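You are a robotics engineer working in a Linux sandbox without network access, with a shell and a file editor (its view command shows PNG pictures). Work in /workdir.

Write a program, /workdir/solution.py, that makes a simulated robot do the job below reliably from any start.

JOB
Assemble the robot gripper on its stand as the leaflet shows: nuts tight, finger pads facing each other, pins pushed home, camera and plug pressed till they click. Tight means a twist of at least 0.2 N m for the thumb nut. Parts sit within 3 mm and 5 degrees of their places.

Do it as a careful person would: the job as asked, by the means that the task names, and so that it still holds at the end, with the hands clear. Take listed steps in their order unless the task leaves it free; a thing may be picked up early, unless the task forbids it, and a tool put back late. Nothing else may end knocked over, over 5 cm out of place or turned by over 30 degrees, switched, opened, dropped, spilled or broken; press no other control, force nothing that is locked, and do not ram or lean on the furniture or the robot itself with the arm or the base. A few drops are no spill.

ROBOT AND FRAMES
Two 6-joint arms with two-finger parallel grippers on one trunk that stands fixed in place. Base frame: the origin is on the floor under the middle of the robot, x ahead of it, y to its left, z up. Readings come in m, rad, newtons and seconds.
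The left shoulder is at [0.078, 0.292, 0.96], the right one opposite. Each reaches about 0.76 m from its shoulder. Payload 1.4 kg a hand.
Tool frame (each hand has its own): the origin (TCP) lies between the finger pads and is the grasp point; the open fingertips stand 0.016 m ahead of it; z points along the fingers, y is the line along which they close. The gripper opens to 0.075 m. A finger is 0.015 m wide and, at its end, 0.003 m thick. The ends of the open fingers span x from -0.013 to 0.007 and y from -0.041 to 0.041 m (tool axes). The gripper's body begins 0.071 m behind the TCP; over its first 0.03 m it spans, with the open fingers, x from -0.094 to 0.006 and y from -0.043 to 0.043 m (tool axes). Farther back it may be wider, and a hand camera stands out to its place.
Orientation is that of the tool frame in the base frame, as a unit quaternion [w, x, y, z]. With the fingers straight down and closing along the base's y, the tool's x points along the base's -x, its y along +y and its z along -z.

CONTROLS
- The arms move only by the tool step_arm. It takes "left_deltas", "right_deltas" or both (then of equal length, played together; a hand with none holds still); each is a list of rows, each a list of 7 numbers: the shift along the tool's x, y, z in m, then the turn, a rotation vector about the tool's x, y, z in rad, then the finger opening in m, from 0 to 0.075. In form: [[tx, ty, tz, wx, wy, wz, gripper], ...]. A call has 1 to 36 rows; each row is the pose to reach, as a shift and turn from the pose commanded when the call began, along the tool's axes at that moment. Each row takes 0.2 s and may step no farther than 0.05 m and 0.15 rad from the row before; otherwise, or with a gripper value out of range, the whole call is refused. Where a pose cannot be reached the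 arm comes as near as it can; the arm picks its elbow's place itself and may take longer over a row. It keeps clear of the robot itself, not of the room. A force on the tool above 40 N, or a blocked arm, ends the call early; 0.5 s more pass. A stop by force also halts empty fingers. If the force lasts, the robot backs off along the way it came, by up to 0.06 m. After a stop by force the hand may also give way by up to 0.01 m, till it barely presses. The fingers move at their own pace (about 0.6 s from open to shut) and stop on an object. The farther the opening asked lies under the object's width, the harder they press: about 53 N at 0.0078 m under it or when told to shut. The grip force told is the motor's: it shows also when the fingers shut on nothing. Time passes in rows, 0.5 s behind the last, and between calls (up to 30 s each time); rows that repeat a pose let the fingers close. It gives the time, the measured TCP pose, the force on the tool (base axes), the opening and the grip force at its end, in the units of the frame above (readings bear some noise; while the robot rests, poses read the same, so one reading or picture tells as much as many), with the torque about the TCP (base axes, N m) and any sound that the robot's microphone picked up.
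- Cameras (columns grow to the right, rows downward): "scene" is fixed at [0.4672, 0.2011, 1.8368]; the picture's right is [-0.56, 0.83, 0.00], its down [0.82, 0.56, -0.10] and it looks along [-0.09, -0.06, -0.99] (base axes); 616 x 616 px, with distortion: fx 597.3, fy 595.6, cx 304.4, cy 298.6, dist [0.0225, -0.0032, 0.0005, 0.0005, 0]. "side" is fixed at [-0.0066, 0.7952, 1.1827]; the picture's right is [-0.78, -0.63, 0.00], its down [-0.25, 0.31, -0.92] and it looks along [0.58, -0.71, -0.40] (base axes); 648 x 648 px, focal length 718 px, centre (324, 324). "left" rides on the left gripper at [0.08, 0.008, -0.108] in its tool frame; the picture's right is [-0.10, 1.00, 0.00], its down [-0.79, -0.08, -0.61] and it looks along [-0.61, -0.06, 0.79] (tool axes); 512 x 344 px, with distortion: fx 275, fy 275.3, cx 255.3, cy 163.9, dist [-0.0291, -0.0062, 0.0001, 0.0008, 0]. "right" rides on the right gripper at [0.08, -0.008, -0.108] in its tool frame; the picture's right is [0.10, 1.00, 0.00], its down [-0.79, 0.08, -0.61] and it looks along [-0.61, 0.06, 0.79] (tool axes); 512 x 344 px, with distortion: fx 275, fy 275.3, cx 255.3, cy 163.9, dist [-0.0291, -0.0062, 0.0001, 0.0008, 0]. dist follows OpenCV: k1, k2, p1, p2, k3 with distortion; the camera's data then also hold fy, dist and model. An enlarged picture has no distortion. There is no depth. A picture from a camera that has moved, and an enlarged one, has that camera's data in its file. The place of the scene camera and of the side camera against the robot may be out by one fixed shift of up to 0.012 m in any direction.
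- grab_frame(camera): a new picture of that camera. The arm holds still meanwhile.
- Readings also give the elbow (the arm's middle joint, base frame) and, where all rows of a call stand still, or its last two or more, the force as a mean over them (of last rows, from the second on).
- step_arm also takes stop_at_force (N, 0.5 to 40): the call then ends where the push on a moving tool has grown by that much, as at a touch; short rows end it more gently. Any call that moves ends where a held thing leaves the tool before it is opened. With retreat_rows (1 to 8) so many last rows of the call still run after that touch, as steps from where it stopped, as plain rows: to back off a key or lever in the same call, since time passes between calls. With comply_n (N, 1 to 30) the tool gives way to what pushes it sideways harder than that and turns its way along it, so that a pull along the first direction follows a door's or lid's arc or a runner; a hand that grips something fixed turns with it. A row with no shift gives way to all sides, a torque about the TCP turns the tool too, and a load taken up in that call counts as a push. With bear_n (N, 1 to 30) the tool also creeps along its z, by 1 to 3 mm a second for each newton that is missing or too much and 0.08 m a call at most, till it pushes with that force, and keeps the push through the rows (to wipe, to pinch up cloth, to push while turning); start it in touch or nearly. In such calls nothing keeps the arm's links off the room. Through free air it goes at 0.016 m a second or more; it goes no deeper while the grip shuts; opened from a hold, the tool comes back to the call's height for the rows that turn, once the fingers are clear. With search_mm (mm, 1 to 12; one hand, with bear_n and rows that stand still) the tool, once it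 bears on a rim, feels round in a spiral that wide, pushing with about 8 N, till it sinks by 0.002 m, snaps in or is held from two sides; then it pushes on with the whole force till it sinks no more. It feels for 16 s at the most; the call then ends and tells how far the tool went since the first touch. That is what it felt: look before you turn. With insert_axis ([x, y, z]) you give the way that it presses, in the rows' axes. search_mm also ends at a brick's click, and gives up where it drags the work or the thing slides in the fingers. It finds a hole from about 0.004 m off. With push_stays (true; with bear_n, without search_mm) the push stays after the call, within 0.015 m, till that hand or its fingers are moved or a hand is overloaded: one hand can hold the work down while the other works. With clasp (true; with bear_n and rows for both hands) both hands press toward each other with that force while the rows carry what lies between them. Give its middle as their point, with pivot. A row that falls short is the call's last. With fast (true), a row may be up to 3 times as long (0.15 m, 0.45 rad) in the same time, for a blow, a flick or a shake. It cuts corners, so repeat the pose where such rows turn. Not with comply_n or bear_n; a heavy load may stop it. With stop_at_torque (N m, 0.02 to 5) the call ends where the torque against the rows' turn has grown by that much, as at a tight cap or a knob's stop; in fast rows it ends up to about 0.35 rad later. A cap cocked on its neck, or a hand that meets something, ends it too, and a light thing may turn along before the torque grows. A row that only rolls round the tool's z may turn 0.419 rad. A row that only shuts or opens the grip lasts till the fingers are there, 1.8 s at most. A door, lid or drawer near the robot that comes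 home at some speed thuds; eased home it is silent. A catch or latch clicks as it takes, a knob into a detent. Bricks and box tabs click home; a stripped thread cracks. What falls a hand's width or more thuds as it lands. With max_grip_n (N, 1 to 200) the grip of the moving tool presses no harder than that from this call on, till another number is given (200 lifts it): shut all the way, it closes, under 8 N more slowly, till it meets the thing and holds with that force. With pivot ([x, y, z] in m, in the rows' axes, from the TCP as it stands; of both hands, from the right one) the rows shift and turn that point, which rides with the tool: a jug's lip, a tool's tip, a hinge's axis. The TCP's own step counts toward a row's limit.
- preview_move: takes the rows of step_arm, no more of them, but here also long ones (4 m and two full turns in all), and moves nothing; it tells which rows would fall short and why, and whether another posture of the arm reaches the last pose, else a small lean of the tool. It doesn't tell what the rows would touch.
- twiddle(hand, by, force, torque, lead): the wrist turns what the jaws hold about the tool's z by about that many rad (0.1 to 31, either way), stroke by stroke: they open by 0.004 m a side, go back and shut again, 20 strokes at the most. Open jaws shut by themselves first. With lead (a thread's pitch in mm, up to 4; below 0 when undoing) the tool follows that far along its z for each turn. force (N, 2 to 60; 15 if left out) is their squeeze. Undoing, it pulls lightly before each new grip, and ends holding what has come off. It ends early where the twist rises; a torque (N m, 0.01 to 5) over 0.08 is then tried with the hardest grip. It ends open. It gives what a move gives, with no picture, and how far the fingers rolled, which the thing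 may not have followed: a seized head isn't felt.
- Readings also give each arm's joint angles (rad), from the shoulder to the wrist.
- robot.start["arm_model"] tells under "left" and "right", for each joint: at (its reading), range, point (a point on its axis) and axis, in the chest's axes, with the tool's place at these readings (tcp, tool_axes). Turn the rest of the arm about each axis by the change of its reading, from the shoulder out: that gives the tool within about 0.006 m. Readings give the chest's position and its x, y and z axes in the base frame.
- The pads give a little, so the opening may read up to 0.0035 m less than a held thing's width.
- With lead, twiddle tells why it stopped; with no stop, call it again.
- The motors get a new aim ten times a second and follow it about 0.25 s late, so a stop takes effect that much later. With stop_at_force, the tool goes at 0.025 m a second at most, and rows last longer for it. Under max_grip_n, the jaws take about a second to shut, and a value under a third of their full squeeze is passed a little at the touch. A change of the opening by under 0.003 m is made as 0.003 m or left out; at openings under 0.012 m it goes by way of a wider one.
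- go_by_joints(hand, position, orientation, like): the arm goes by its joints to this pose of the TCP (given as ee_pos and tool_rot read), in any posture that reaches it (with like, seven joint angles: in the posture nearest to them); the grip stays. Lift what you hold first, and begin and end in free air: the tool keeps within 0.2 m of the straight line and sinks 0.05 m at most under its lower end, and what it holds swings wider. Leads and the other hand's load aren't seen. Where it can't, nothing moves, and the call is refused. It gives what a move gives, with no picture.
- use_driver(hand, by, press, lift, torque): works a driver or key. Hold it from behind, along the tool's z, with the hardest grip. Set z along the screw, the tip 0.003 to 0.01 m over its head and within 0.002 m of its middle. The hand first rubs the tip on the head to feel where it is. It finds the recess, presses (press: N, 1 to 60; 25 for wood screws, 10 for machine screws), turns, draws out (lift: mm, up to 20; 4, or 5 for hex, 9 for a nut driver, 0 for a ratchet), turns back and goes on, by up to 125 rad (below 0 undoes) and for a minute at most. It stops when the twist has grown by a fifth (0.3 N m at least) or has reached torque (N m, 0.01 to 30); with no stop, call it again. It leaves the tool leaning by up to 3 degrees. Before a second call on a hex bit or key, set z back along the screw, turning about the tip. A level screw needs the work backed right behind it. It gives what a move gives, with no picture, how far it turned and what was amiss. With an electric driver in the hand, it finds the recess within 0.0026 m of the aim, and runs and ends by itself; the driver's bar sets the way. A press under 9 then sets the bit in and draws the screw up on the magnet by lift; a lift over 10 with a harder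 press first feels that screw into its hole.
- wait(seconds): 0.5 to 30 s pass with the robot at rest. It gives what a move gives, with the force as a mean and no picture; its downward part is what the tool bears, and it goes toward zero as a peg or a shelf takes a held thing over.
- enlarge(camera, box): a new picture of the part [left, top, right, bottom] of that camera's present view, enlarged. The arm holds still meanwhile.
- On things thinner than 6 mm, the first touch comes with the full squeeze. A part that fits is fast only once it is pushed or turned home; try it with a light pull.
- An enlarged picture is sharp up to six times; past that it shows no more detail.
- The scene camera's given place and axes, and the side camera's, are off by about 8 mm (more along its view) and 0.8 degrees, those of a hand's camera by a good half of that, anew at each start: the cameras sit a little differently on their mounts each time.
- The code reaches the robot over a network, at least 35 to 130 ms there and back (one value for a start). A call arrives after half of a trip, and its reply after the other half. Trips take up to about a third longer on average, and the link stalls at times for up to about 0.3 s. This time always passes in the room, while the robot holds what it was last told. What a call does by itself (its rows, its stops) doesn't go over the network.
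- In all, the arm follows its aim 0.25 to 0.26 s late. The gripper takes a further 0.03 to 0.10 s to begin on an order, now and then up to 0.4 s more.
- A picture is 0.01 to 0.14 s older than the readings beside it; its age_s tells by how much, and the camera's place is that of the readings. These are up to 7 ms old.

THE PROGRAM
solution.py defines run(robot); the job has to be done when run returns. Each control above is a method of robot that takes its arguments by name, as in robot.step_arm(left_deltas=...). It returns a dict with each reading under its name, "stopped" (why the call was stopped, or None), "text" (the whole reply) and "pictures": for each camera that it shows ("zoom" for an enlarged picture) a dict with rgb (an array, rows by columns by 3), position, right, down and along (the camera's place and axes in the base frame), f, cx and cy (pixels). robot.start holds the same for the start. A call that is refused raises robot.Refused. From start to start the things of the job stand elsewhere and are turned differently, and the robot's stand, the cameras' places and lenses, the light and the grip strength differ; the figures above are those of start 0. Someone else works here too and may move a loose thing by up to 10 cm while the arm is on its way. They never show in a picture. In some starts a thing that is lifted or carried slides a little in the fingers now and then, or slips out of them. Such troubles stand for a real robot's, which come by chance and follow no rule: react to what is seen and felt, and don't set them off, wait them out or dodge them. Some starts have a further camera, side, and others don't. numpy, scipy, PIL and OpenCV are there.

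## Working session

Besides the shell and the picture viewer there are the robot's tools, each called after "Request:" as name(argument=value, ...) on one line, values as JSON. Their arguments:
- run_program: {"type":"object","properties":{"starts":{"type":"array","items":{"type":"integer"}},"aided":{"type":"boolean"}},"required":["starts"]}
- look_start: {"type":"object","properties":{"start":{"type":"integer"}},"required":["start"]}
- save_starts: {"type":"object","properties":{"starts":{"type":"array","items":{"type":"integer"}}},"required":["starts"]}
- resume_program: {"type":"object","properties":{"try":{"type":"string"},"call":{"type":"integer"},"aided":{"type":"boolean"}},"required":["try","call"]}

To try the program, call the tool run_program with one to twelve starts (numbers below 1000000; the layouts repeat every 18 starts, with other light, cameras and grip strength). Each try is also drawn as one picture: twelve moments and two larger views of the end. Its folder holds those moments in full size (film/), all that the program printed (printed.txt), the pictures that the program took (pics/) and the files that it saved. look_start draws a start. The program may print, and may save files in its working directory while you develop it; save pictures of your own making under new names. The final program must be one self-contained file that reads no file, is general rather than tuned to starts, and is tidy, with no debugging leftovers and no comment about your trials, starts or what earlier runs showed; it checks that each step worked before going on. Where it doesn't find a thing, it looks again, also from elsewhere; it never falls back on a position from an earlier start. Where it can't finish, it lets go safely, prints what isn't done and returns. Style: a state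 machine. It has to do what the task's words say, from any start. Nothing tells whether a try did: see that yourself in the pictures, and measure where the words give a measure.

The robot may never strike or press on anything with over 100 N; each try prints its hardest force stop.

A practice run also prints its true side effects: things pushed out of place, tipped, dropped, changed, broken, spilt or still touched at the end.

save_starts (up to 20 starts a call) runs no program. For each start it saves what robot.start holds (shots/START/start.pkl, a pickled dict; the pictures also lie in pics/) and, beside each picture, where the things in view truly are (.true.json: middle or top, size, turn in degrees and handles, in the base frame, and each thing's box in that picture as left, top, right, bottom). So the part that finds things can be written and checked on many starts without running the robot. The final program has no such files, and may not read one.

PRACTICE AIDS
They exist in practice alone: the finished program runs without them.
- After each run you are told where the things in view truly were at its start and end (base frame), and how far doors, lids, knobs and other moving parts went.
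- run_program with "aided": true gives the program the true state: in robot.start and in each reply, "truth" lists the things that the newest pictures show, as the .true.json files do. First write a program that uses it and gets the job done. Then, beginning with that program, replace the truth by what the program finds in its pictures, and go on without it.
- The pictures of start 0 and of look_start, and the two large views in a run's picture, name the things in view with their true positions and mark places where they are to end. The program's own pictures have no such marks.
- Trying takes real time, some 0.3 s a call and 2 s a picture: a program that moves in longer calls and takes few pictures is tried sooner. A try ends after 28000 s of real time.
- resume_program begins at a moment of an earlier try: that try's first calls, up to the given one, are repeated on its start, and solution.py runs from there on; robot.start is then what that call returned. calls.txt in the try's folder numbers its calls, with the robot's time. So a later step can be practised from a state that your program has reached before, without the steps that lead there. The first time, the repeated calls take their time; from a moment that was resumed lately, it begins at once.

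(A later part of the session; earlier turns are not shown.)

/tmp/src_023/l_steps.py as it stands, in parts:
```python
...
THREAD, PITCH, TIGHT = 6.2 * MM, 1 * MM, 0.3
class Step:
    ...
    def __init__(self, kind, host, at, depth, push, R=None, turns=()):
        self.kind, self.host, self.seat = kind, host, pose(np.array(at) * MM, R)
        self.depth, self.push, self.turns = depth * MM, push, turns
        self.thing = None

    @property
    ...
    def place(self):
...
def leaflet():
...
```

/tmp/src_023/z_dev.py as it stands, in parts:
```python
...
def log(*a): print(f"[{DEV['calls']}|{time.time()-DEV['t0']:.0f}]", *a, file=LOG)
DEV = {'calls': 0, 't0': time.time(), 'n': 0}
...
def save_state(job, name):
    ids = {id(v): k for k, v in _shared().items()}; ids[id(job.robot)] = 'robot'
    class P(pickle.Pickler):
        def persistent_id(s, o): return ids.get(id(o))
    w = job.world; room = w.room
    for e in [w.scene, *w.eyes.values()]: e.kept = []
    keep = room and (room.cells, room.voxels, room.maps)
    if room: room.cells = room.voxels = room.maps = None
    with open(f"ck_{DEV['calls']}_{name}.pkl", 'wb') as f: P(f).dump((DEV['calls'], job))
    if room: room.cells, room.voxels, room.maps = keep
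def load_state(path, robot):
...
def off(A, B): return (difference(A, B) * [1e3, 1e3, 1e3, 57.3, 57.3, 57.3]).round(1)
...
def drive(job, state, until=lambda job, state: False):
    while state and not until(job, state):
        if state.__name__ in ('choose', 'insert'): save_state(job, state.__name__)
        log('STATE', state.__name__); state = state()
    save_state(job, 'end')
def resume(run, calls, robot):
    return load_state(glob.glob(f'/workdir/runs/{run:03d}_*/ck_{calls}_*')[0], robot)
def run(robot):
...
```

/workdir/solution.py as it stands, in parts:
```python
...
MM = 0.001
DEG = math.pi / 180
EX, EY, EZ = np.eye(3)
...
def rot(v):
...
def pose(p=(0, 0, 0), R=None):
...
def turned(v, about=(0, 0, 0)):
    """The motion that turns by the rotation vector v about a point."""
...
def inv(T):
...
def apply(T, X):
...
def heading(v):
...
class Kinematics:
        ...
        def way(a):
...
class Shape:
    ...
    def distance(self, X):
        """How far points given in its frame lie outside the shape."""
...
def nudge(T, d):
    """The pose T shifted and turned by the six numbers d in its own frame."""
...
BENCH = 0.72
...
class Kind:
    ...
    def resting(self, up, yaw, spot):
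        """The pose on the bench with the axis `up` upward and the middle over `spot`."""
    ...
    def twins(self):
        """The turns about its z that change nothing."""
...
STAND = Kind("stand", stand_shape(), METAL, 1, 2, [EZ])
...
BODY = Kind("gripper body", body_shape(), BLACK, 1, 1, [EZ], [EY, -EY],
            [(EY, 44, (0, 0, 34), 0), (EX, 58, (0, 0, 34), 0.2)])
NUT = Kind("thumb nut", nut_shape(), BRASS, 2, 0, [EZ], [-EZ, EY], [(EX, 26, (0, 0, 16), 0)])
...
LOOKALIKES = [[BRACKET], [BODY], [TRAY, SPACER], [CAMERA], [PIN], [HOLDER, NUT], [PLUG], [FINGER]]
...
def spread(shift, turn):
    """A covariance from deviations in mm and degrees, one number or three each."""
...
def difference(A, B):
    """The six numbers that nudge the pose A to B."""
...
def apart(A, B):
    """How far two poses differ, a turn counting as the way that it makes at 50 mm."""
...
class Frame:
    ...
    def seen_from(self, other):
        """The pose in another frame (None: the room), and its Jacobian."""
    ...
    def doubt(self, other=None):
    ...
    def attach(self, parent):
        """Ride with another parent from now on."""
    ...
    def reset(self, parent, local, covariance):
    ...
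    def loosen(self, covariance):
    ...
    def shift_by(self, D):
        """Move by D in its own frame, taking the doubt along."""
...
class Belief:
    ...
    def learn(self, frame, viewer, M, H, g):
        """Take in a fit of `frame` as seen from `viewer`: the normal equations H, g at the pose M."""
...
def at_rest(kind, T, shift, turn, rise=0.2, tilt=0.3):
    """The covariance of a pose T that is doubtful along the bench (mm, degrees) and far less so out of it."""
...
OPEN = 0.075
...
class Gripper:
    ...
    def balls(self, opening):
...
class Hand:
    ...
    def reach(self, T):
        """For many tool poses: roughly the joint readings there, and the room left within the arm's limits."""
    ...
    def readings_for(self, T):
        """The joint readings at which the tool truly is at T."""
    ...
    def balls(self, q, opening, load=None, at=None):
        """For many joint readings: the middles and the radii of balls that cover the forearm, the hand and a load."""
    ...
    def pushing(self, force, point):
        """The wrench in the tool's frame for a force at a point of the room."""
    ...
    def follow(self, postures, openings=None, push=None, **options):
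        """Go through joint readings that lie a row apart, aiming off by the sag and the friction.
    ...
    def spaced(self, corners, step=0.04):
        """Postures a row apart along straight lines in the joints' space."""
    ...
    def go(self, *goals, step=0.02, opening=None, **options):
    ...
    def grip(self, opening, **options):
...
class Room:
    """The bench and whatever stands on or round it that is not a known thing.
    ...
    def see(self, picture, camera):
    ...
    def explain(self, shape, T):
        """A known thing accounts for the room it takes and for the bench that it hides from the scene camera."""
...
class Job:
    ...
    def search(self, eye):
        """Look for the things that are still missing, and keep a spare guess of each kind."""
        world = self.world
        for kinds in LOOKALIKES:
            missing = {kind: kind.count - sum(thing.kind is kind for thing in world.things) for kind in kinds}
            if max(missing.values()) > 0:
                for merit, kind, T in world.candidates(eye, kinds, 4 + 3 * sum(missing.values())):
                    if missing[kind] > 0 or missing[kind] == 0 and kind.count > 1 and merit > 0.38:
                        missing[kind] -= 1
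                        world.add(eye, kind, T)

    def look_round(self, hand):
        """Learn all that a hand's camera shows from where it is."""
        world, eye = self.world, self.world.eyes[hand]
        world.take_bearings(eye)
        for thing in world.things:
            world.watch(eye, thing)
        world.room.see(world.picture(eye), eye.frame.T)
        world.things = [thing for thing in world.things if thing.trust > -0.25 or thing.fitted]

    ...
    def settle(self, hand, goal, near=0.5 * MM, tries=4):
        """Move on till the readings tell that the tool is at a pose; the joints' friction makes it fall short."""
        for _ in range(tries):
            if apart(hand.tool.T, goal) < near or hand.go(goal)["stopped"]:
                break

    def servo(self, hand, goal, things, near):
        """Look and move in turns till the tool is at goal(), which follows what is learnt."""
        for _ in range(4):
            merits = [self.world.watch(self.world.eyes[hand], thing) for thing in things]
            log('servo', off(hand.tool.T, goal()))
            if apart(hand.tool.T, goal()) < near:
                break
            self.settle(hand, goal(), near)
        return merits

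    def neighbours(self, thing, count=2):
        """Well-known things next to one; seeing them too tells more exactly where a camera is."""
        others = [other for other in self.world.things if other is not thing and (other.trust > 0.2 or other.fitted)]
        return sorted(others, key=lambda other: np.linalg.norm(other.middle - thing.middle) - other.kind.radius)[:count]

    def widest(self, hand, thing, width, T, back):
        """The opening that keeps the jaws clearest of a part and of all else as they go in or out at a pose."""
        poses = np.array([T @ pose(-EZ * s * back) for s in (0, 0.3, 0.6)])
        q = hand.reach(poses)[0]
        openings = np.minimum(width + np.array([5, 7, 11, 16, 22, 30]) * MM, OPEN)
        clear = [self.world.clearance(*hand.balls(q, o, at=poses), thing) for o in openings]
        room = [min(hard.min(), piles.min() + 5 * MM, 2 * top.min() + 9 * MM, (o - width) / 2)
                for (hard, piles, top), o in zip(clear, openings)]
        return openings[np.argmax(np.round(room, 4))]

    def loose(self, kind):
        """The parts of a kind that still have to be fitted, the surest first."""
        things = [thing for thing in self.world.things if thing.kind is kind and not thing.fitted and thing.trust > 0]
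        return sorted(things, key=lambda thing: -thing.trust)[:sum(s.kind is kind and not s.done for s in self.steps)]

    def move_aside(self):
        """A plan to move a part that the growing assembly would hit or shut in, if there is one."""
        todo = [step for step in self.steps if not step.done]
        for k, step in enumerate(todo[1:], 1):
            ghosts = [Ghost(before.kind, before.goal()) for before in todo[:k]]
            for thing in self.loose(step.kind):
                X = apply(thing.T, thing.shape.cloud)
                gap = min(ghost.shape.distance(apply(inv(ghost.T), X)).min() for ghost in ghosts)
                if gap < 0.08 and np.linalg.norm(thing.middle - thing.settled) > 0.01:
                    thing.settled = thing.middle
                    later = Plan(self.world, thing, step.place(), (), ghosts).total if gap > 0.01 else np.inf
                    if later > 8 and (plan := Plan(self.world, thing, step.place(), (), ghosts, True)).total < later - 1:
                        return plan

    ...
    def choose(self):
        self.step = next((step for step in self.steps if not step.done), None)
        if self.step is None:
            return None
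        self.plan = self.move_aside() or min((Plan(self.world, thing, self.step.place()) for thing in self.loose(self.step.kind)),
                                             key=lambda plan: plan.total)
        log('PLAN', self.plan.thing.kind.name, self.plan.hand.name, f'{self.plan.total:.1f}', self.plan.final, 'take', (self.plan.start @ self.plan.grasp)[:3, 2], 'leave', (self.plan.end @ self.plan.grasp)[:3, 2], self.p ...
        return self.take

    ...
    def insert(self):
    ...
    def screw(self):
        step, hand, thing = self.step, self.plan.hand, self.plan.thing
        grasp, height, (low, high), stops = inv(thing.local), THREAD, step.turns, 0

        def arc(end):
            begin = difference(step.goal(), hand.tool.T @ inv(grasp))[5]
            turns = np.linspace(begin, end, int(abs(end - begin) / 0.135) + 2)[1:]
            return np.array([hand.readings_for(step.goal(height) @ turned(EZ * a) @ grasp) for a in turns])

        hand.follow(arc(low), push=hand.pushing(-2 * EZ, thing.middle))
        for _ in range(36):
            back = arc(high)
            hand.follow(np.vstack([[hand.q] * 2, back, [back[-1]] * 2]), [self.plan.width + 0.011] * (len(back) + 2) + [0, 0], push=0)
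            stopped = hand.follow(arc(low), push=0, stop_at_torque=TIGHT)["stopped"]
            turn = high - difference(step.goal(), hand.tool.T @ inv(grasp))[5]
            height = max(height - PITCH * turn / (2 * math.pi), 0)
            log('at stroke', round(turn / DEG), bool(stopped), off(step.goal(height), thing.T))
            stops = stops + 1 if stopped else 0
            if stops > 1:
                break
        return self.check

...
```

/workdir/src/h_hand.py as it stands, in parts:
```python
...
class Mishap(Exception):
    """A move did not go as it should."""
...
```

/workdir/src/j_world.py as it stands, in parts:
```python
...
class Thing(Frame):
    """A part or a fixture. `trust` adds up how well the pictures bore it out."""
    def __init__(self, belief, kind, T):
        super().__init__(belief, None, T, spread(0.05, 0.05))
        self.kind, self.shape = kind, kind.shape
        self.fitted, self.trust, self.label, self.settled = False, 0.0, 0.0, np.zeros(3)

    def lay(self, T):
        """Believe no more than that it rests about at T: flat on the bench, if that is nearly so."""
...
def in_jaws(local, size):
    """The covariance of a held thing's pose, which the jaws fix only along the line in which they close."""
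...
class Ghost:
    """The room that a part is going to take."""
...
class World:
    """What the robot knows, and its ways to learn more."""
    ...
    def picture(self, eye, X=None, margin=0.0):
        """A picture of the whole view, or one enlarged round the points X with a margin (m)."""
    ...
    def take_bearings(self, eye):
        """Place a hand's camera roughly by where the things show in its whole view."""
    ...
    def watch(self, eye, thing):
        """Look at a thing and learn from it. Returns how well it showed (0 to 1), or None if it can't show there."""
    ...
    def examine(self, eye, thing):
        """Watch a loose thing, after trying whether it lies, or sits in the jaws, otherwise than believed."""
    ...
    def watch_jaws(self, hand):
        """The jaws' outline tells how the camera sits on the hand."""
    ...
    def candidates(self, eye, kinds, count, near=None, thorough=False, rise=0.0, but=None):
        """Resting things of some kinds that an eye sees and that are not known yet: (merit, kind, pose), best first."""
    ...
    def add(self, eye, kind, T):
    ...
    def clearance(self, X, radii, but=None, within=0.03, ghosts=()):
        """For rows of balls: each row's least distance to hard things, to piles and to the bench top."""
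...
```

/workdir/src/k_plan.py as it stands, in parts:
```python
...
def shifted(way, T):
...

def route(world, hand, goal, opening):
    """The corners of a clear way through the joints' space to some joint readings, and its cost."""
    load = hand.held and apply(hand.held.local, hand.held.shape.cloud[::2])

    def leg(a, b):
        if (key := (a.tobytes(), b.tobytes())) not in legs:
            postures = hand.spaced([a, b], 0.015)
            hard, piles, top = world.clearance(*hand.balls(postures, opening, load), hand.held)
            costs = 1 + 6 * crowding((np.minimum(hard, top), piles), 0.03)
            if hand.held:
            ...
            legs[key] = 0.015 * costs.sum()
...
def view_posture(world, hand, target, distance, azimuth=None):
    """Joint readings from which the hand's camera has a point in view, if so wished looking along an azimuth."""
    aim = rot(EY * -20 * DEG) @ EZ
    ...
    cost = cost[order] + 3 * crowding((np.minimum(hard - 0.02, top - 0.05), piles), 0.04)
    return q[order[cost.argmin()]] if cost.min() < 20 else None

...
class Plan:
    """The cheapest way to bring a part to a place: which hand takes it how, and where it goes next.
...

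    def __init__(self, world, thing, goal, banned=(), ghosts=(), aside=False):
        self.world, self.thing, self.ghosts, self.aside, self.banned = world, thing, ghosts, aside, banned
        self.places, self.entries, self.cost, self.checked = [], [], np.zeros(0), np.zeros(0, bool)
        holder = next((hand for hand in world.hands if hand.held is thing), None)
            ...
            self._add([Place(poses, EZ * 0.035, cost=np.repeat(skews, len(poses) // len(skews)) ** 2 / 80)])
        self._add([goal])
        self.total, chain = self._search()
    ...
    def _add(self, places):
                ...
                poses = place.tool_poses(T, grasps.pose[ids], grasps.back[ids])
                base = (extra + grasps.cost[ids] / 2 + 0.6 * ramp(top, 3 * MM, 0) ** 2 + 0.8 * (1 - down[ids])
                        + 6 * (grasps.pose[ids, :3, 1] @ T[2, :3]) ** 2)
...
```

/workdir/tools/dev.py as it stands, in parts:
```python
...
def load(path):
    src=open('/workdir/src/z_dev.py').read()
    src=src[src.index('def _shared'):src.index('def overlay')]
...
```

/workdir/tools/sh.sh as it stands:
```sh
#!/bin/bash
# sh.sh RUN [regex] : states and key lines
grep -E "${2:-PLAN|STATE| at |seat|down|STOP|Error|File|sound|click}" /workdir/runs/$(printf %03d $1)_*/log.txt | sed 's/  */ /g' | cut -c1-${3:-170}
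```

```bash
cd /workdir; cat > src/m_job.py <<'E'


# ---------------------------------------------------------------- moving and looking

SEEN, SURE = 0.33, 0.15


class Worker:
    """The robot's skills."""

    def __init__(self, robot):
        self.world, self.hand = World(robot), None

    def park(self, hand):
        folded = hand.folded(hand.q[0])
        corners = route(self.world, hand, folded)[0] if self.world.room else [hand.q, folded]
        hand.follow(hand.spaced(corners + [hand.parking]))
        self.hand = None

    def travel(self, hand, q, opening=None):
        """Go to some joint readings by a clear way. Only one hand is over the bench at a time."""
        if self.hand is not hand:
            if self.hand:
                self.park(self.hand)
            self.hand = hand
            hand.follow(hand.spaced([hand.q, hand.folded(q[0])]))
        corners, cost = route(self.world, hand, q, opening or 0)
        log('route', len(corners), f'{cost:.1f}')
        hand.follow(hand.spaced(corners), opening)

    def settle(self, hand, goal, near):
        """Move on till the readings tell that the tool is at a pose; the joints' friction makes it fall short."""
        sag, misses = hand.sag, []
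        while len(misses) < 4 and apart(hand.tool.T, goal) > near:
            hand.go(goal)
            misses.append(apart(hand.tool.T, goal))
        if len(misses) == 4 and min(misses) > 3.5 * MM:
            hand.sag = sag
            raise Mishap("something holds the hand back")

    def look(self, hand, *things):
        return [self.world.watch(self.world.eyes[hand], thing) for thing in things]

    def servo(self, hand, goal, things, near):
        """Look and move in turns till the tool is at goal(), which follows what is learnt."""
        for _ in range(3):
            merits = self.look(hand, *things)
            log('servo', off(hand.tool.T, goal()))
            if apart(hand.tool.T, goal()) < near:
                break
            self.settle(hand, goal(), near)
        return merits

    def view(self, target, distance, azimuth=None, hand=None):
        """Bring the camera of the handier hand to where it has a point in view, and return that hand."""
        options = [(*view_posture(self.world, other, target, distance, azimuth), other)
                   for other in ([hand] if hand else self.world.hands)]
        q, cost, hand = min(options, key=lambda option: option[1] + (option[2] is not self.hand))
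        if cost > 20:
            return None
        self.travel(hand, q, OPEN)
        self.world.take_bearings(self.world.eyes[hand])
        return hand

    def look_round(self, hand):
        """Learn all that a hand's camera shows from where it is."""
        world, eye = self.world, self.world.eyes[hand]
        self.look(hand, *world.things)
        world.room.see(world.picture(eye), eye.frame.T)
        world.things = [thing for thing in world.things if thing.trust > -0.25 or thing.fitted]

    def search(self, eye, groups, **how):
        """Look for the things that are still missing, and keep a spare guess of each kind."""
        world = self.world
        for kinds in groups:
            missing = {kind: kind.count - sum(thing.kind is kind and thing.trust > -0.05 for thing in world.things)
                       for kind in kinds}
            if max(missing.values()) > 0:
                for merit, kind, T in world.candidates(eye, kinds, 4 + 3 * sum(map(abs, missing.values())), **how):
                    if missing[kind] > 0 or missing[kind] == 0 and kind.count > 1 and merit > 0.38:
                        missing[kind] -= 1
                        world.add(eye, kind, T)

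    def neighbours(self, thing, count=2):
        """Well-known things next to one; seeing them too tells more exactly where a camera is."""
        others = [other for other in self.world.things if other is not thing and (other.trust > SURE or other.fitted)]
        return sorted(others, key=lambda other: np.linalg.norm(other.middle - thing.middle) - other.kind.radius)[:count]

    def widest(self, hand, thing, width, T, back):
        """The opening that keeps the jaws clearest of a part and of all else as they go in or out at a pose."""
        poses = np.array([T @ pose(-EZ * s * back) for s in (0, 0.3, 0.6)])
        q = hand.reach(poses)[0]
        openings = np.minimum(width + np.array([5, 7, 11, 16, 22, 30]) * MM, OPEN)
        clear = [self.world.clearance(*hand.balls(q, o, at=poses), thing) for o in openings]
        room = [min(hard.min(), piles.min() + 5 * MM, 2 * top.min() + 9 * MM, (o - width) / 2)
                for (hard, piles, top), o in zip(clear, openings)]
        return openings[np.argmax(np.round(room, 4))]

    def farthest(self, hand, T, back, more, opening):
        """How far the empty hand can be drawn back from a pose: by `back`, and by up to `more` where there is room."""
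        backs = back + np.linspace(0, more, 5)
        poses = np.array([T @ pose(-EZ * s) for s in backs])
        q, room = hand.reach(poses)
        clear = np.min(self.world.clearance(*hand.balls(q, opening, at=poses)), 0)
        return backs[max(np.cumprod((room > 0.05) & (clear > min(0.01, clear[0] - MM))).sum() - 1, 0)]

    def grasp(self, hand, thing, grasp, width, skew=pose()):
        """From just behind a part: go in, shut the jaws, and tell whether they hold it as they should."""
        def goal(back=0.0):
            return thing.T @ skew @ grasp @ pose(-EZ * back)

        opening = hand.asked
        hand.go(goal(3 * MM), step=0.008)
        self.servo(hand, goal, [thing], 1.2 * MM)
        hand.grip(0, push=0)
        if not -3.5 * MM < hand.opening - width < 1.5 * MM:
            hand.grip(opening, push=0)
            return False
        local = inv(nudge(grasp, -difference(inv(thing.T @ skew) @ hand.tool.T, grasp) * [1, 0, 1, 0, 1, 0]))
        thing.reset(hand.tool, local, in_jaws(local, 1.2))
        hand.held = thing
        return True

    def let_go(self, hand, back):
        """Open the jaws and draw them back."""
        thing, hand.held = hand.held, None
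        hand.grip(self.widest(hand, thing, hand.opening + MM, hand.tool.T, back), push=0)
        thing.attach(None)
        hand.go(hand.tool.T @ pose(-EZ * back), step=0.008)


# ---------------------------------------------------------------- the job

class Job(Worker):
    """The state machine. Each state is a method that does one thing, checks it and returns the next state."""

    def __init__(self, robot):
        super().__init__(robot)
        self.steps, self.step, self.plan = leaflet(), None, None
        self.banned, self.sought, self.lost_at, self.taken_from = [], set(), None, None

    def loose(self, kind):
        """The parts of a kind that still have to be fitted, the surest first."""
        things = [thing for thing in self.world.things if thing.kind is kind and not thing.fitted]
        return sorted(things, key=lambda thing: -thing.trust)[:sum(s.kind is kind and not s.done for s in self.steps)]

    def lacking(self, kind):
        sure = [thing for thing in self.loose(kind) if thing.trust > SURE and (kind is not BODY or thing.label > 0.3)]
        return len(sure) < sum(step.kind is kind and not step.done for step in self.steps)

    def fitted(self):
        return [step.thing for step in self.steps[::-1] if step.done]

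    def lose(self, thing):
        self.lost_at = thing.middle * [1, 1, 0] + EZ * BENCH
        self.world.things.remove(thing)
        self.sought.discard(thing.kind)
        return self.choose

    # ---- finding the parts

    def find_stand(self):
        world = self.world
        for hand in world.hands:
            self.park(hand)
        for eye in (world.scene, *world.eyes.values()):
            if eye.hand:
                eye.hand.follow(eye.hand.spaced([eye.hand.q, eye.hand.folded(0.5 * eye.hand.side)]))
            found = world.candidates(eye, [STAND], 9)
            if eye.hand:
                self.park(eye.hand)
            if found:
                T = found[0][2]
                T = STAND.resting(EZ, heading(T[:3, 0]) + math.pi * (T[0, 1] < 0), apply(T, STAND.middle))
                world.stand = self.steps[0].thing = Thing(world.belief, STAND, T)
                world.stand.fitted = True
                world.things.append(world.stand)
                world.watch(world.scene, world.stand)
                world.room = Room(T, world.picture(world.scene), world.scene.frame.T)
                return self.survey
        return self.finish

    def survey(self):
        """See the bench from above and from three sides with each hand; this also tells how the arms err."""
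        world, T = self.world, self.world.stand.T
        self.search(world.scene, LOOKALIKES)
        for hand in world.hands:
            for along, back, turn in ((0.05, -0.06, -5), (-0.05, -0.04, -65), (0.22, -0.06, 45)):
                target = apply(T, [-hand.side * along, back, 0.02])
                if self.view(target, 0.38, heading(T[:3, 1]) + hand.side * turn * DEG, hand):
                    world.watch_jaws(hand)
                    self.look_round(hand)
                    self.search(world.eyes[hand], LOOKALIKES)
        return self.choose

    def viewpoints(self):
        """Take up one view after another of where a part may be; yields the eye and how to search with it."""
        world, room, near = self.world, self.world.room, self.lost_at
        if near is not None:
            yield world.scene, dict(near=near)
            for azimuth in (None, 0.8, -0.8):
                if hand := self.view(near, 0.3, azimuth):
                    yield world.eyes[hand], dict(near=near)
        spots = [apply(room.T, [u, -0.03, 0]) for u in np.arange(room.low[0] + 0.1, room.high[0], 0.2)]
        spots.sort(key=lambda spot: np.linalg.norm(spot - (world.stand.middle if near is None else near)))
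        for turn in (0, 0.9, -0.9):
            if self.hand:
                self.park(self.hand)
            yield world.scene, {}
            for spot in spots:
                if hand := self.view(spot, 0.3, heading(room.T[:3, 1]) + turn):
                    yield world.eyes[hand], {}

    def find(self):
        """Search for the first kind of part that is lacking, and take a close look at each doubtful find."""
        world = self.world
        kind = next(step.kind for step in self.steps if self.lacking(step.kind) and step.kind not in self.sought)
        group = [kinds for kinds in LOOKALIKES if kind in kinds]
        views, inspected = self.viewpoints(), []
        while self.lacking(kind):
            doubtful = [thing for thing in self.loose(kind) if inspected.count(thing) < 2 and thing.trust > -0.12
                        and (thing.trust <= SURE or kind is BODY)]
            if doubtful:
                thing = doubtful[0]
                azimuth = heading(thing.T[:3, 1] * np.sign(thing.T[0, 1])) if kind is BODY else 0.6 - 1.2 * inspected.count(thing)
                inspected.append(thing)
                if hand := self.view(thing.middle, 0.16 + thing.kind.radius, azimuth):
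                    self.look(hand, *self.neighbours(thing))
                    world.examine(world.eyes[hand], thing)
            elif (view := next(views, None)) is not None:
                eye, how = view
                if eye.hand:
                    self.look_round(eye.hand)
                self.search(eye, group, thorough=True, **how)
            else:
                self.sought.add(kind)
                break
        self.lost_at = None
        return self.choose

    def check_bench(self):
        """Follow the parts that have been moved, as far as the scene camera shows them."""
        world = self.world
        for thing in [thing for thing in world.things if not thing.fitted and thing.trust > SURE]:
            trust, merit = thing.trust, world.watch(world.scene, thing)
            thing.trust = trust
            if merit is not None and merit < 0.25:
                found = world.candidates(world.scene, [thing.kind], 4, thing.middle, but=thing)
                if found and found[0][0] > 0.45:
                    thing.lay(found[0][2])
                    world.watch(world.scene, thing)
        for thing in world.things:
            if thing.trust > SURE and np.linalg.norm(thing.middle - thing.explained) > 0.005:
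                thing.explained = thing.middle
                world.room.explain(thing.shape, thing.T)

    # ---- deciding

    def move_aside(self):
        """A plan to move a part that the growing assembly would hit or shut in, if there is one."""
        todo = [step for step in self.steps if not step.done]
        for k, step in enumerate(todo[1:], 1):
            ghosts = [Ghost(before.kind, before.goal()) for before in todo[:k]]
            for thing in self.loose(step.kind):
                X = apply(thing.T, thing.shape.cloud)
                gap = min(ghost.shape.distance(apply(inv(ghost.T), X)).min() for ghost in ghosts)
                if gap < 0.08 and thing.trust > SURE and np.linalg.norm(thing.middle - thing.settled) > 0.01:
                    later = Plan(self.world, thing, step, (), ghosts).total if gap > 0.01 else np.inf
                    if later > 8 and (plan := Plan(self.world, thing, step, self.banned, ghosts, True)).total < later - 1:
                        return plan
                    thing.settled = thing.middle
        return None

    def make_way(self, things):
        """A plan to move a part that lies next to one of those that can't be taken, if there is one."""
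        plans = [Plan(self.world, other, step, self.banned, aside=True) for step in self.steps if not step.done
                 for other in self.loose(step.kind) if other.trust > SURE and other not in things
                 and min(np.linalg.norm(other.middle - thing.middle) for thing in things) < 0.07 + other.kind.radius]
        return min((plan for plan in plans if plan.total < np.inf), key=lambda plan: plan.total, default=None)

    def choose(self):
        todo = [step for step in self.steps if not step.done]
        if not todo:
            return self.review
        self.check_bench()
        if any(self.lacking(step.kind) and step.kind not in self.sought for step in todo):
            return self.find
        things = [thing for thing in self.loose(todo[0].kind) if thing.trust > 0]
        todo[0].tries += 1
        if not things or todo[0].tries > 14:
            return self.finish
        self.plan = self.move_aside() or min((Plan(self.world, thing, step, self.banned) for thing in things
                                              for step in todo if step.kind is thing.kind), key=lambda plan: plan.total)
        if self.plan.total == np.inf:
            self.plan = self.make_way(things)
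        if self.plan is None:
            if hand := self.view(things[0].middle, 0.25, todo[0].tries % 3 - 1.0):
                self.look_round(hand)
                self.world.examine(self.world.eyes[hand], things[0])
            return self.choose
        log('PLAN', self.plan.thing.kind.name, self.plan.hand.name, f'{self.plan.total:.1f}', self.plan.final, 'take', (self.plan.thing.T @ self.plan.skew @ self.plan.grasp)[:3, 2], 'leave', (self.plan.end @ self.plan.grasp)[:3, 2], self.plan.end[:3, 3])
        return self.take

    # ---- handling a part

    def take(self):
        world, plan, hand, thing = self.world, self.plan, self.plan.hand, self.plan.thing
        eye, expected = world.eyes[hand], thing.T

        def behind(back):
            return thing.T @ plan.skew @ plan.grasp @ pose(-EZ * back)

        opening = self.widest(hand, thing, plan.width, behind(0), plan.back)
        self.travel(hand, hand.readings_for(behind(self.farthest(hand, behind(0), plan.back, 0.05, opening))), opening)
        world.take_bearings(eye)
        world.watch_jaws(hand)
        self.look(hand, *self.neighbours(thing))
        merit = world.examine(eye, thing)
        if merit is not None and merit < SEEN:
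            return self.lose(thing)
        if apart(expected, thing.T) > 0.01 or self.lacking(BODY) and thing.kind is BODY and BODY not in self.sought:
            return self.choose
        hand.go(behind(plan.back - 5 * MM))
        merit = self.servo(hand, lambda: behind(plan.back - 5 * MM), [thing], 2.5 * MM)[0]
        if merit is not None and merit < 0.2:
            return self.back_off
        self.taken_from = thing.T @ plan.skew
        if not self.grasp(hand, thing, plan.grasp, plan.width, plan.skew):
            return self.back_off
        hand.go(shifted(EZ * 0.035, hand.tool.T), step=0.008)
        return self.carry

    def back_off(self):
        """Leave a part alone that could not be gripped, and avoid that grasp from now on."""
        plan, hand, thing = self.plan, self.plan.hand, self.plan.thing
        self.banned.append((hand, thing.T @ plan.skew @ plan.grasp))
        back = self.farthest(hand, hand.tool.T, 0.02, 0.05, hand.asked)
        hand.go(hand.tool.T @ pose(-EZ * back), step=0.01)
        thing.loosen(at_rest(thing.kind, thing.T, 2, 3))
        merit = self.world.examine(self.world.eyes[hand], thing)
        return self.lose(thing) if merit is not None and merit < SEEN else self.choose

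    def carry(self):
        """See how the part sits in the jaws, and plan anew if that is not as planned."""
        plan, hand, thing = self.plan, self.plan.hand, self.plan.thing
        merit = self.world.examine(self.world.eyes[hand], thing)
        if merit is not None and merit < 0.25:
            return self.put_back
        if apart(inv(thing.local), plan.grasp) > 5 * MM:
            plan = Plan(self.world, thing, plan.step, self.banned, plan.ghosts, plan.aside)
            if plan.total == np.inf:
                return self.put_back
            self.plan = plan
        return self.bring if plan.final else self.set_down

    def put_back(self):
        self.banned.append((self.plan.hand, self.taken_from @ self.plan.grasp))
        self.plan.end = self.taken_from
        return self.set_down

    def set_down(self):
        plan, hand, thing = self.plan, self.plan.hand, self.plan.thing

        def over(height):
            return shifted(EZ * height, plan.end) @ inv(thing.local)

        self.travel(hand, hand.readings_for(over(0.03)))
        self.world.examine(self.world.eyes[hand], thing)
        self.look(hand, *self.neighbours(thing))
        self.servo(hand, lambda: over(4 * MM), [thing], 1.5 * MM)
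        hand.go(over(0), step=0.002, push=hand.pushing(-2 * EZ, thing.middle))
        log('down', off(plan.end, thing.T))
        T, label = shifted((thing.middle - apply(plan.end, thing.kind.middle)) * [1, 1, 0], plan.end), thing.label
        self.let_go(hand, plan.back)
        thing.lay(T)
        thing.label = label
        merit = self.world.examine(self.world.eyes[hand], thing)
        return self.lose(thing) if merit is not None and merit < SEEN else self.choose

    # ---- fitting a part

    def tool_for(self, out, aside=pose()):
        """The tool's pose that holds the part so far out of its seat."""
        return self.plan.step.goal(out) @ aside @ inv(self.plan.thing.local)

    def push(self, force):
        return self.plan.hand.pushing(-force * self.plan.step.goal()[:3, 2], self.plan.thing.T[:3, 3])

    def offset(self):
        return difference(self.plan.step.goal(), self.plan.thing.T)

    def bring(self):
        """Bring the part over its seat."""
        plan, step, hand, thing = self.plan, self.plan.step, self.plan.hand, self.plan.thing
        twin = min(thing.kind.twins(), key=lambda twin: apart(plan.end @ twin, step.goal()))
        thing.shift_by(twin)
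        plan.grasp, plan.end, self.taken_from = inv(twin) @ plan.grasp, step.goal(), self.taken_from @ twin
        self.travel(hand, hand.readings_for(self.tool_for(step.depth + 0.015)))
        before = thing.local
        self.world.examine(self.world.eyes[hand], thing)
        if apart(before, thing.local) > 4 * MM:
            return self.carry
        self.look(hand, *self.fitted())
        return self.enter

    def enter(self):
        """Start the part into its seat: straight at first, then feeling round in a widening spiral."""
        step, hand, thing = self.plan.step, self.plan.hand, self.plan.thing
        for attempt in range(3):
            hand.go(self.tool_for(step.depth + 4 * MM), step=0.008)
            if attempt:
                thing.loosen(in_jaws(thing.local, 0.5))
                self.world.examine(self.world.eyes[hand], thing)
            self.look(hand, *self.fitted())
            self.servo(hand, lambda: self.tool_for(step.depth + 3 * MM), [thing, step.host.thing], 0.9 * MM)
            if DEV.get('stop') is step.kind: return None
            hand.go(self.tool_for(step.depth - 7 * MM), step=0.002, push=0)
            hand.go(self.tool_for(step.depth - 7 * MM), push=self.push(1.5))
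            for half in range(6 + 3 * attempt):
                log('at', half, off(step.goal(), thing.T))
                if self.offset()[2] < step.depth - 3.8 * MM:
                    M = pose(self.offset()[:3] * [-1, -1, 0] @ step.seat[:3, :3].T) @ thing.seen_from(step.host.thing)[0]
                    self.world.belief.learn(thing, step.host.thing, M, np.diag([1, 1, 0, 0, 0, 0]) / MM ** 2, np.zeros(6))
                    return self.screw if step.kind is NUT else self.press
                turns = (half + np.arange(1, 7) / 6) * math.pi
                spiral = [pose(rot(EZ * turn) @ EX * (1.8 + 0.14 * turn) * MM) for turn in turns]
                hand.go(*[self.tool_for(step.depth - 7 * MM, aside) for aside in spiral], push=0)
        hand.go(self.tool_for(step.depth + 0.012), step=0.008)
        return self.put_back

    def press(self):
        """Push the part home, harder and with a little rocking if it sticks."""
        step, hand, thing = self.plan.step, self.plan.hand, self.plan.thing
        hand.go(self.tool_for(0), step=0.004, push=0)
        log('at', off(step.goal(), thing.T))
        for share in (1, 1.25, 1.5):
            for force in np.linspace(0, share * step.push, 4)[1:]:
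                hand.go(self.tool_for(0), push=self.push(force))
                log('at', round(force), off(step.goal(), thing.T))
            hand.follow(np.array([hand.q] * 4), push=[self.push(s * share * step.push) for s in (0.7, 0.4, 0.2, 0.05)])
            hand.go(self.tool_for(0), push=self.push(1))
            thing.loosen(in_jaws(thing.local, 0.5))
            self.world.examine(self.world.eyes[hand], thing)
            self.look(hand, *self.fitted())
            log('at', off(step.goal(), thing.T))
            if self.offset()[2] < 1.2 * MM:
                break
            rocking = [turned(rot(EZ * turn) @ EX * 2 * DEG, EZ * step.depth / 2) for turn in np.arange(12) * math.pi / 3]
            hand.go(*[self.tool_for(0, aside) for aside in rocking], push=self.push(step.push / 2))
        return self.release

    def screw(self):
        """Turn the nut down stroke by stroke, till the twist stops two strokes running."""
        step, hand, thing = self.plan.step, self.plan.hand, self.plan.thing
        (low, high), width = step.turns, self.plan.width

        def arc(end):
            begin = self.offset()[5]
            turns = np.linspace(begin, end, int(abs(end - begin) / 0.135) + 2)[1:]
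            return np.array([hand.readings_for(self.tool_for(step.out, turned(EZ * turn))) for turn in turns])

        step.out, stops = min(step.out, THREAD), 0
        hand.follow(arc(low), push=self.push(2))
        for _ in range(int((step.out / PITCH + 2.5) * 2 * math.pi / (high - low))):
            hand.follow(np.vstack([[hand.q] * 2, arc(high)]), width + 0.011)
            self.settle(hand, self.tool_for(step.out, turned(EZ * high)), 2.5 * MM) if apart(hand.tool.T, self.tool_for(step.out, turned(EZ * high))) > 4 * MM else None
            log('at back', off(step.goal(step.out), thing.T))
            stopped = hand.follow(np.vstack([[hand.q] * 2, arc(low)]), 0, push=0, stop_at_torque=TIGHT)["stopped"]
            turn = high - self.offset()[5]
            step.out = max(step.out - PITCH * turn / (2 * math.pi), 0)
            log('at stroke', round(turn / DEG), bool(stopped), off(step.goal(step.out), thing.T))
            stops = stops + 1 if stopped else 0
            if stops > 1 and turn < 40 * DEG:
                break
        hand.follow(np.array([hand.q] * 2), width + 0.011, push=0)
        hand.follow(arc(0))
        return self.release

    def release(self):
        step, hand, thing = self.plan.step, self.plan.hand, self.plan.thing
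        step.out = float(np.clip(self.offset()[2], 0, step.depth)) if step.kind is not NUT else step.out
        self.let_go(hand, self.plan.back)
        return self.check

    def gauge(self, step, thing):
        """How far a part stands out of its seat, seen from here or from elsewhere; None if it doesn't show there."""
        thing.reset(step.host.thing, step.seat @ pose(EZ * step.out), spread([0.35, 0.35, 2.5], 0.6))
        hand, shows = self.hand, False
        for turn in (None, -0.6, 0.6):
            if turn is not None:
                hand = self.view(thing.middle, 0.17 + thing.kind.radius, heading(self.world.stand.T[:3, 1]) + turn)
            if hand:
                self.look(hand, *[other for other in self.fitted() if other is not thing])
                shows |= (self.look(hand, thing)[0] or 0) > 0.35
                log('seat', off(step.goal(), thing.T), np.sqrt(thing.doubt(step.host.thing)[2, 2]) / MM)
                if shows and thing.doubt(step.host.thing)[2, 2] < (0.7 * MM) ** 2:
                    break
        return difference(step.goal(), thing.T)[2] if shows else None

    def check(self):
        step, thing = self.plan.step, self.plan.thing
        out = self.gauge(step, thing)
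        if out is None:
            return self.lose(thing)
        step.out, step.tries = out, step.tries + 1
        if out > 1.5 * MM and step.tries < 14:
            return self.regrip
        step.thing, thing.fitted = thing, True
        self.banned = []
        return self.choose

    def regrip(self):
        """Take hold again of a part that is not quite home."""
        plan, hand, thing = self.plan, self.plan.hand, self.plan.thing
        tool = thing.T @ plan.grasp
        self.travel(hand, hand.readings_for(tool @ pose(-EZ * plan.back)), self.widest(hand, thing, plan.width, tool, plan.back))
        self.look(hand, *self.fitted())
        self.servo(hand, lambda: thing.T @ plan.grasp @ pose(-EZ * plan.back), [thing], 2.5 * MM)
        if not self.grasp(hand, thing, plan.grasp, plan.width):
            hand.go(tool @ pose(-EZ * plan.back), step=0.008)
            return self.check
        return self.screw if thing.kind is NUT else self.press

    # ---- mishaps and the end

    def recover(self):
        """After a mishap: with the part still in hand, carry on with it; else get clear and look again."""
        hand = self.hand
        self.choose_tries = 0
        return None

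    def review(self):
        return self.finish

    def finish(self):
        if self.hand:
            self.park(self.hand)
        for step in self.steps:
            if not step.done:
                print(f"Not done: the {step.kind.name} is not fitted.")
        return None
E
python3 - <<'E'
import sys; sys.path.insert(0,'tools'); from ed import *
sub('k_plan.py','def route(world, hand, goal, opening):','def route(world, hand, goal, opening=0.0):')
sub('k_plan.py','hand.balls(postures, opening, load)','hand.balls(postures, max(opening, hand.opening), load)')
sub('k_plan.py','''has a point in view, if so wished looking along an azimuth."""''','''has a point in view (along an azimuth, if given), and a cost."""''')
sub('k_plan.py','return q[order[cost.argmin()]] if cost.min() < 20 else None','return q[order[cost.argmin()]], cost.min()')
sub('k_plan.py','''    def __init__(self, world, thing, goal, banned=(), ghosts=(), aside=False):
        self.world, self.thing, self.ghosts, self.aside, self.banned = world, thing, ghosts, aside, banned
''','''    def __init__(self, world, thing, step, banned=(), ghosts=(), aside=False):
        self.world, self.thing, self.step, self.banned, self.ghosts, self.aside = world, thing, step, banned, ghosts, aside
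''')
sub('k_plan.py','self._add([goal])','self._add([step.place()])')
sub('k_plan.py','0.8 * (1 - down[ids])','(8 if place.turns else 0.8) * (1 - down[ids])')
sub('l_steps.py','        self.thing = None\n','        self.thing, self.out, self.tries = None, self.depth, 0\n')
sub('j_world.py','''        self.fitted, self.trust, self.label, self.settled = False, 0.0, 0.0, np.zeros(3)
''','''        self.fitted, self.trust, self.label = False, 0.0, 0.0
        self.settled = self.explained = np.zeros(3)
''')
sub('z_dev.py',"if state.__name__ in ('choose', 'insert'):","if state.__name__ in ('choose', 'bring'):")
sub('z_dev.py',"    return load_state(glob.glob(f'/workdir/runs/{run:03d}_*/ck_{calls}_*')[0], robot)","""    return upgrade(load_state(glob.glob(f'/workdir/runs/{run:03d}_*/ck_{calls}_*')[0], robot), robot)
def upgrade(job, robot):
    job.robot = robot
    for s, n in zip(job.steps, leaflet()):
        s.seat, s.depth, s.push, s.turns = n.seat, n.depth, n.push, n.turns
        for k, v in vars(n).items(): vars(s).setdefault(k, v)
    for t in job.world.things: vars(t).setdefault('explained', np.zeros(3))
    for k, v in dict(banned=[], sought=set(), lost_at=None, taken_from=None).items(): vars(job).setdefault(k, v)
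    return job""")
sub('z_dev.py',"ids[id(job.robot)] = 'robot'","ids[id(job.world.scene.robot)] = 'robot'")
E
cat > exp.py <<'E'
job=resume(22,574,robot);w=job.world
DEV['rec']=1
w.room.see(w.picture(w.scene),w.scene.frame.T)
drive(job,job.choose)
E
tools/build.sh; python3 -m pyflakes solution.py 2>&1 | head
```

```text
2577 solution.py
python3.13: No module named pyflakes
```

Request:
resume_program(try="022_start0", call=574)

```text
start 0: the program ran to its end; ended at 1207 s after 645 calls; force stops 0; side effects: none; picture: runs/025_start0/film.png
truly, at the start (base frame, m): spacer plate middle [0.4, 0.417, 0.726], turned -7.0 degrees; camera bracket middle [0.389, -0.04, 0.725], turned 3.0 degrees; gripper body middle [0.431, 0.262, 0.753], turned -99.0 degrees; padded finger middle [0.411, 0.126, 0.754], turned 141.0 degrees; lock pin middle [0.564, -0.01, 0.727], turned -71.0 degrees; padded finger middle [0.692, 0.403, 0.754], turned 162.0 degrees; lock pin middle [0.562, -0.069, 0.727], turned -103.0 degrees; thumb nut middle [0.362, 0.255, 0.733], turned -11.0 degrees; thumb nut middle [0.557, -0.13, 0.733], turned 170.0 degrees; wrist camera middle [0.551, 0.172, 0.736], turned -168.0 degrees; link plug middle [0.507, -0.204, 0.727], turned 125.0 degrees; stem middle [0.38, -0.335, 0.744], turned -90.0 degrees; pop shield middle [0.5, -0.309, 0.812], turned -90.0 degrees; cast foot middle [0.459, -0.44, 0.735], turned -90.0 degrees; shock cradle middle [0.39, -0.255, 0.74], turned -90.0 degrees; microphone body middle [0.385, -0.645, 0.755], turned -90.0 degrees
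truly, at the end (base frame, m): spacer plate middle [0.485, 0.11, 0.768], turned 90.0 degrees; camera bracket middle [0.458, 0.11, 0.779], turned -90.0 degrees; gripper body middle [0.485, 0.11, 0.817], turned -90.0 degrees; padded finger middle [0.485, 0.126, 0.864], turned -90.0 degrees; lock pin middle [0.564, -0.01, 0.727], turned -71.0 degrees; padded finger middle [0.481, 0.09, 0.864], turned 90.0 degrees; lock pin middle [0.429, -0.153, 0.727], turned -179.0 degrees; thumb nut middle [0.485, 0.167, 0.805], turned -123.0 degrees; thumb nut middle [0.485, 0.053, 0.805], turned -134.0 degrees; wrist camera middle [0.335, 0.173, 0.736], turned -179.0 degrees; link plug middle [0.507, -0.204, 0.727], turned 125.0 degrees; shock cradle middle [0.39, -0.255, 0.74], turned -90.0 degrees; pop shield middle [0.5, -0.309, 0.812], turned -90.0 degrees; stem middle [0.38, -0.335, 0.744], turned -90.0 degrees; battery middle [0.5, -0.243, 0.749], turned -90.0 degrees
solution.py:952: RuntimeWarning: Mean of empty slice.
  middle = self.sight.X.mean(0)
  ret = um.true_divide(
self.send(aims, self.asked if openings is None else openings, **options)
  File "solution.py", line 2549, in send_logged
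    r = _send(s, aims, *a, **k)
  File "solution.py", line 1196, in send
    reply = self.robot.step_arm(**{self.name + "_deltas": deltas}, **options)
  File "solution.py", line 2487, in call
    r = v(**kw); DEV['calls'] += 1
           ~~~~~~~~~~~~^^
Refused: row 1 steps farther than a row can; nothing moved
```

```bash
cd /workdir; tools/sh.sh 25 'PLAN|STATE| at |seat|down|STOP|Error|File|sound|click|examine|cand|heard' 150
```

```text
[575|2] STATE choose
[578|5] STATE find
[581|9] examine padded finger 0.54 sur 1 0.54 [-0.2 -0. -0.4 0.3 -0.2 -2.1]
[581|9] STATE choose
[586|14] PLAN padded finger left 14.1 True take [ 0.639 0.116 -0.761] leave [-0.009 -0.641 -0.767] [0.483 0.093 0.83 ]
[586|14] STATE take
[590|18] examine padded finger 0.56 sur 1 0.57 [-0.3 0. -0.4 0.3 -0.2 -1.3]
[598|25] STATE carry
[599|25] examine padded finger 0.63 sur 7 0.67 [ 0.3 -0. 0.3 0. 0.6 -0.1]
[600|26] STATE bring
[602|34] examine padded finger 0.64 sur 1 0.69 [ 1.9 -0.1 0.2 -0.1 -1.4 -0. ]
[604|36] STATE enter
[619|50] at 0 [-0.5 0.2 18. -0.3 0.3 0.2]
[620|53] at 1 [-2.9 0. 18.8 -0.6 0.4 0.1]
[621|57] at 2 [-0.4 -2.3 18.9 -0.5 0.8 0.1]
[622|60] at 3 [-4.6 -1. 18.7 -0.5 0.5 0.2]
[623|63] at 4 [-0.2 -3.1 19.4 -0.7 0.9 0.3]
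[624|68] at 5 [-5.6 0.3 18.2 -0.5 0.6 -0.1]
[627|73] examine padded finger 0.73 sur 0 0.81 [ 10.2 -0. -1.1 -0.1 -14.2 -0. ]
[638|83] at 0 [-0.1 0.2 15.7 -0. 0.1 0. ]
[638|83] STATE press
[639|86] at [-4.2 -1.1 4.1 -0.3 0.9 -0.1]
[640|87] at 3 [-4.5 -1.2 0.7 -0.6 1.1 -0.2]
[641|89] at 5 [-4.5 2. -3.7 0.3 0.6 -0.5]
[642|90] at 8 [-4.1 1.7 -4.4 0.2 0.4 -0.7]
[645|95] at [-6.3 3.1 -1.5 0.4 1. -0.7]
[645|95] STATE release
[647|97] STATE check
[649|98] seat [0. 0. 0. 0. 0. 0.] 2.5
[655|103] seat [0. 0. 0. 0. 0. 0.] 2.5
[662|108] seat [0. 0. 0. 0. 0. 0.] 2.5
[662|108] STATE choose
[669|114] cand scene 
[670|115] STATE find
[674|124] cand scene finger 0.37 [0.617 0.166]
[677|127] examine padded finger 0.13 sur 1 0.26 [ 10.5 -25.9 59.1 19.1 -117.3 -117.2]
[690|140] cand left 
[703|152] cand left 
[717|166] cand left finger 0.55 [0.613 0.134]
[721|171] examine padded finger 0.10 sur 0 0.26 [-21.5 9. 48.9 135.4 -46.9 103. ]
[730|186] cand scene finger 0.43 [0.372 0.481] | finger 0.37 [0.714 0.483]
[767|216] cand left finger 0.35 [0.717 0.475]
[781|233] cand left finger 0.48 [ 0.689 -0.466] | finger 0.42 [ 0.535 -0.267]
[788|243] examine padded finger 0.09 sur 3 0.32 [ 4. -39. 1.7 -49.3 6.5 3.3]
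[793|249] examine padded finger 0.11 sur 2 0.36 [-69.3 -24.8 40.4 70.1 63.1 109.4]
[797|255] examine padded finger 0.02 sur 1 0.05 [ -29.4 -20. 59.5 -89.5 -34.6 -120.1]
[808|269] cand right 
[817|283] cand scene finger 0.44 [0.372 0.479] | finger 0.37 [0.714 0.482]
[833|296] cand right finger 0.56 [0.305 0.459] | finger 0.47 [0.688 0.472] | finger 0.35 [0.519 0.419]
[835|297] STATE choose
[844|304] cand scene finger 0.36 [0.373 0.479]
[851|311] examine padded finger 0.15 sur 0 0.34 [ 2.8 6.4 0.5 -0.8 -0.2 32.7]
[851|311] STATE choose
[855|314] STATE find
[864|327] cand scene finger 0.38 [0.742 0.391] | finger 0.34 [0.742 0.433]
[868|332] examine padded finger 0.22 sur 1 0.14 [ 2.9 -1.7 3.7 1.3 -7.3 -0.2]
[884|347] cand left 
[903|362] cand left 
[916|376] cand left finger 0.60 [ 0.697 -0.088]
[921|381] examine padded finger 0.11 sur 16 0.22 [ 9.2 11.7 27.1 -93.4 -51.1 92.4]
[938|396] cand right finger 0.35 [ 0.602 -0.6 ]
[941|400] examine padded finger 0.32 sur 8 0.38 [ 5.4 4.5 -2.5 6.8 -8.3 0.3]
[952|412] cand right 
[960|427] cand scene finger 0.35 [0.744 0.43 ]
[965|433] examine padded finger 0.12 sur 4 0.25 [ -11.4 -5.9 72.9 -166.1 14.3 -26.5]
[978|447] cand left 
[995|463] cand left 
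[1003|474] cand left 
[1018|490] cand right 
[1031|505] cand right finger 0.50 [ 0.491 -0.223] | finger 0.48 [0.476 0.061] | finger 0.36 [ 0.606 -0.585]
[1036|510] examine padded finger 0.12 sur 9 0.19 [-13.6 5.2 -14.2 4. -11.3 -42.2]
[1041|515] examine padded finger 0.34 sur 4 0.32 [ 0.5 -0.3 1.2 12.5 -3.3 72.3]
[1050|528] cand scene finger 0.36 [0.744 0.43 ]
[1055|534] examine padded finger 0.14 sur 6 0.25 [ -12. -4.9 73.4 -167.7 20.8 -25.2]
[1068|548] cand left finger 0.68 [ 0.595 -0.111] | finger 0.40 [0.616 0.135]
[1068|548] STATE choose
[1075|555] cand scene 
[1075|559] PLAN lock pin left 7.5 False take [ 0.481 -0.119 -0.869] leave [-0. -0.5 -0.866] [ 0.425 -0.181 0.727]
[1075|559] STATE take
[1081|566] examine lock pin 0.79 sur 1 0.82 [-0.1 0.1 -0.1 0.3 0.1 0.3]
[1094|574] STATE carry
[1095|575] examine lock pin 0.67 sur 0 0.69 [-0. 0.2 0.9 -0.4 0.1 0. ]
[1095|575] STATE set_down
[1097|580] examine lock pin 0.81 sur 0 0.83 [-0. 0.2 1. -0.5 0.1 0. ]
[1104|585] down [ 2. -1.6 2.7 -0.7 0.2 0.4]
[1107|587] examine lock pin 0.76 sur 0 0.76 [ 0. -0. -0.1 0. 0. -0. ]
[1108|588] STATE choose
[1117|595] cand scene 
[1117|595] STATE find
[1120|599] examine padded finger 0.28 sur 3 0.23 [ 0.3 45.1 8.5 63.5 -0. -0.1]
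[1129|616] cand scene finger 0.40 [0.744 0.386]
[1133|624] examine padded finger 0.14 sur 1 0.22 [-3.2 -1.7 -1.8 -2. 2.2 19.8]
[1151|644] cand left 
[1169|662] cand left 
[1183|679] cand left finger 0.68 [0.626 0.308] | finger 0.37 [0.709 0.496]
[1188|683] examine padded finger 0.06 sur 1 0.22 [-1.7 12.3 0.3 0.9 0. 3.6]
[1203|701] cand left 
[1204|702] mv l 30 [ 188.2 488.7 -169.9 -33.8 6.8 -108.3 75. ] F [-1.6, 6.3, -4.1] M [-0.14, -0.03, -0.06] o 74.9 0.0 left hand out of reach, approach
[1215|718] cand right finger 0.44 [0.276 0.124]
[1217|721] mv r 22 [270.1 455.4 29.9 -20.8 -6.3 -36.3 75. ] F [0.4, 1.6, -0.5] M [0.02, 0.03, 0.0] o 74.5 0.0 right hand out of reach, approached as f
 File "solution.py", line 2575, in run
 File "<string>", line 4, in <module>
 File "solution.py", line 2560, in drive
 log('STATE', state.__name__); state = state()
 File "solution.py", line 2158, in find
 File "solution.py", line 1992, in view
 File "solution.py", line 1960, in travel
 File "solution.py", line 1228, in follow
 File "solution.py", line 2549, in send_logged
 File "solution.py", line 1196, in send
 File "solution.py", line 2487, in call
```

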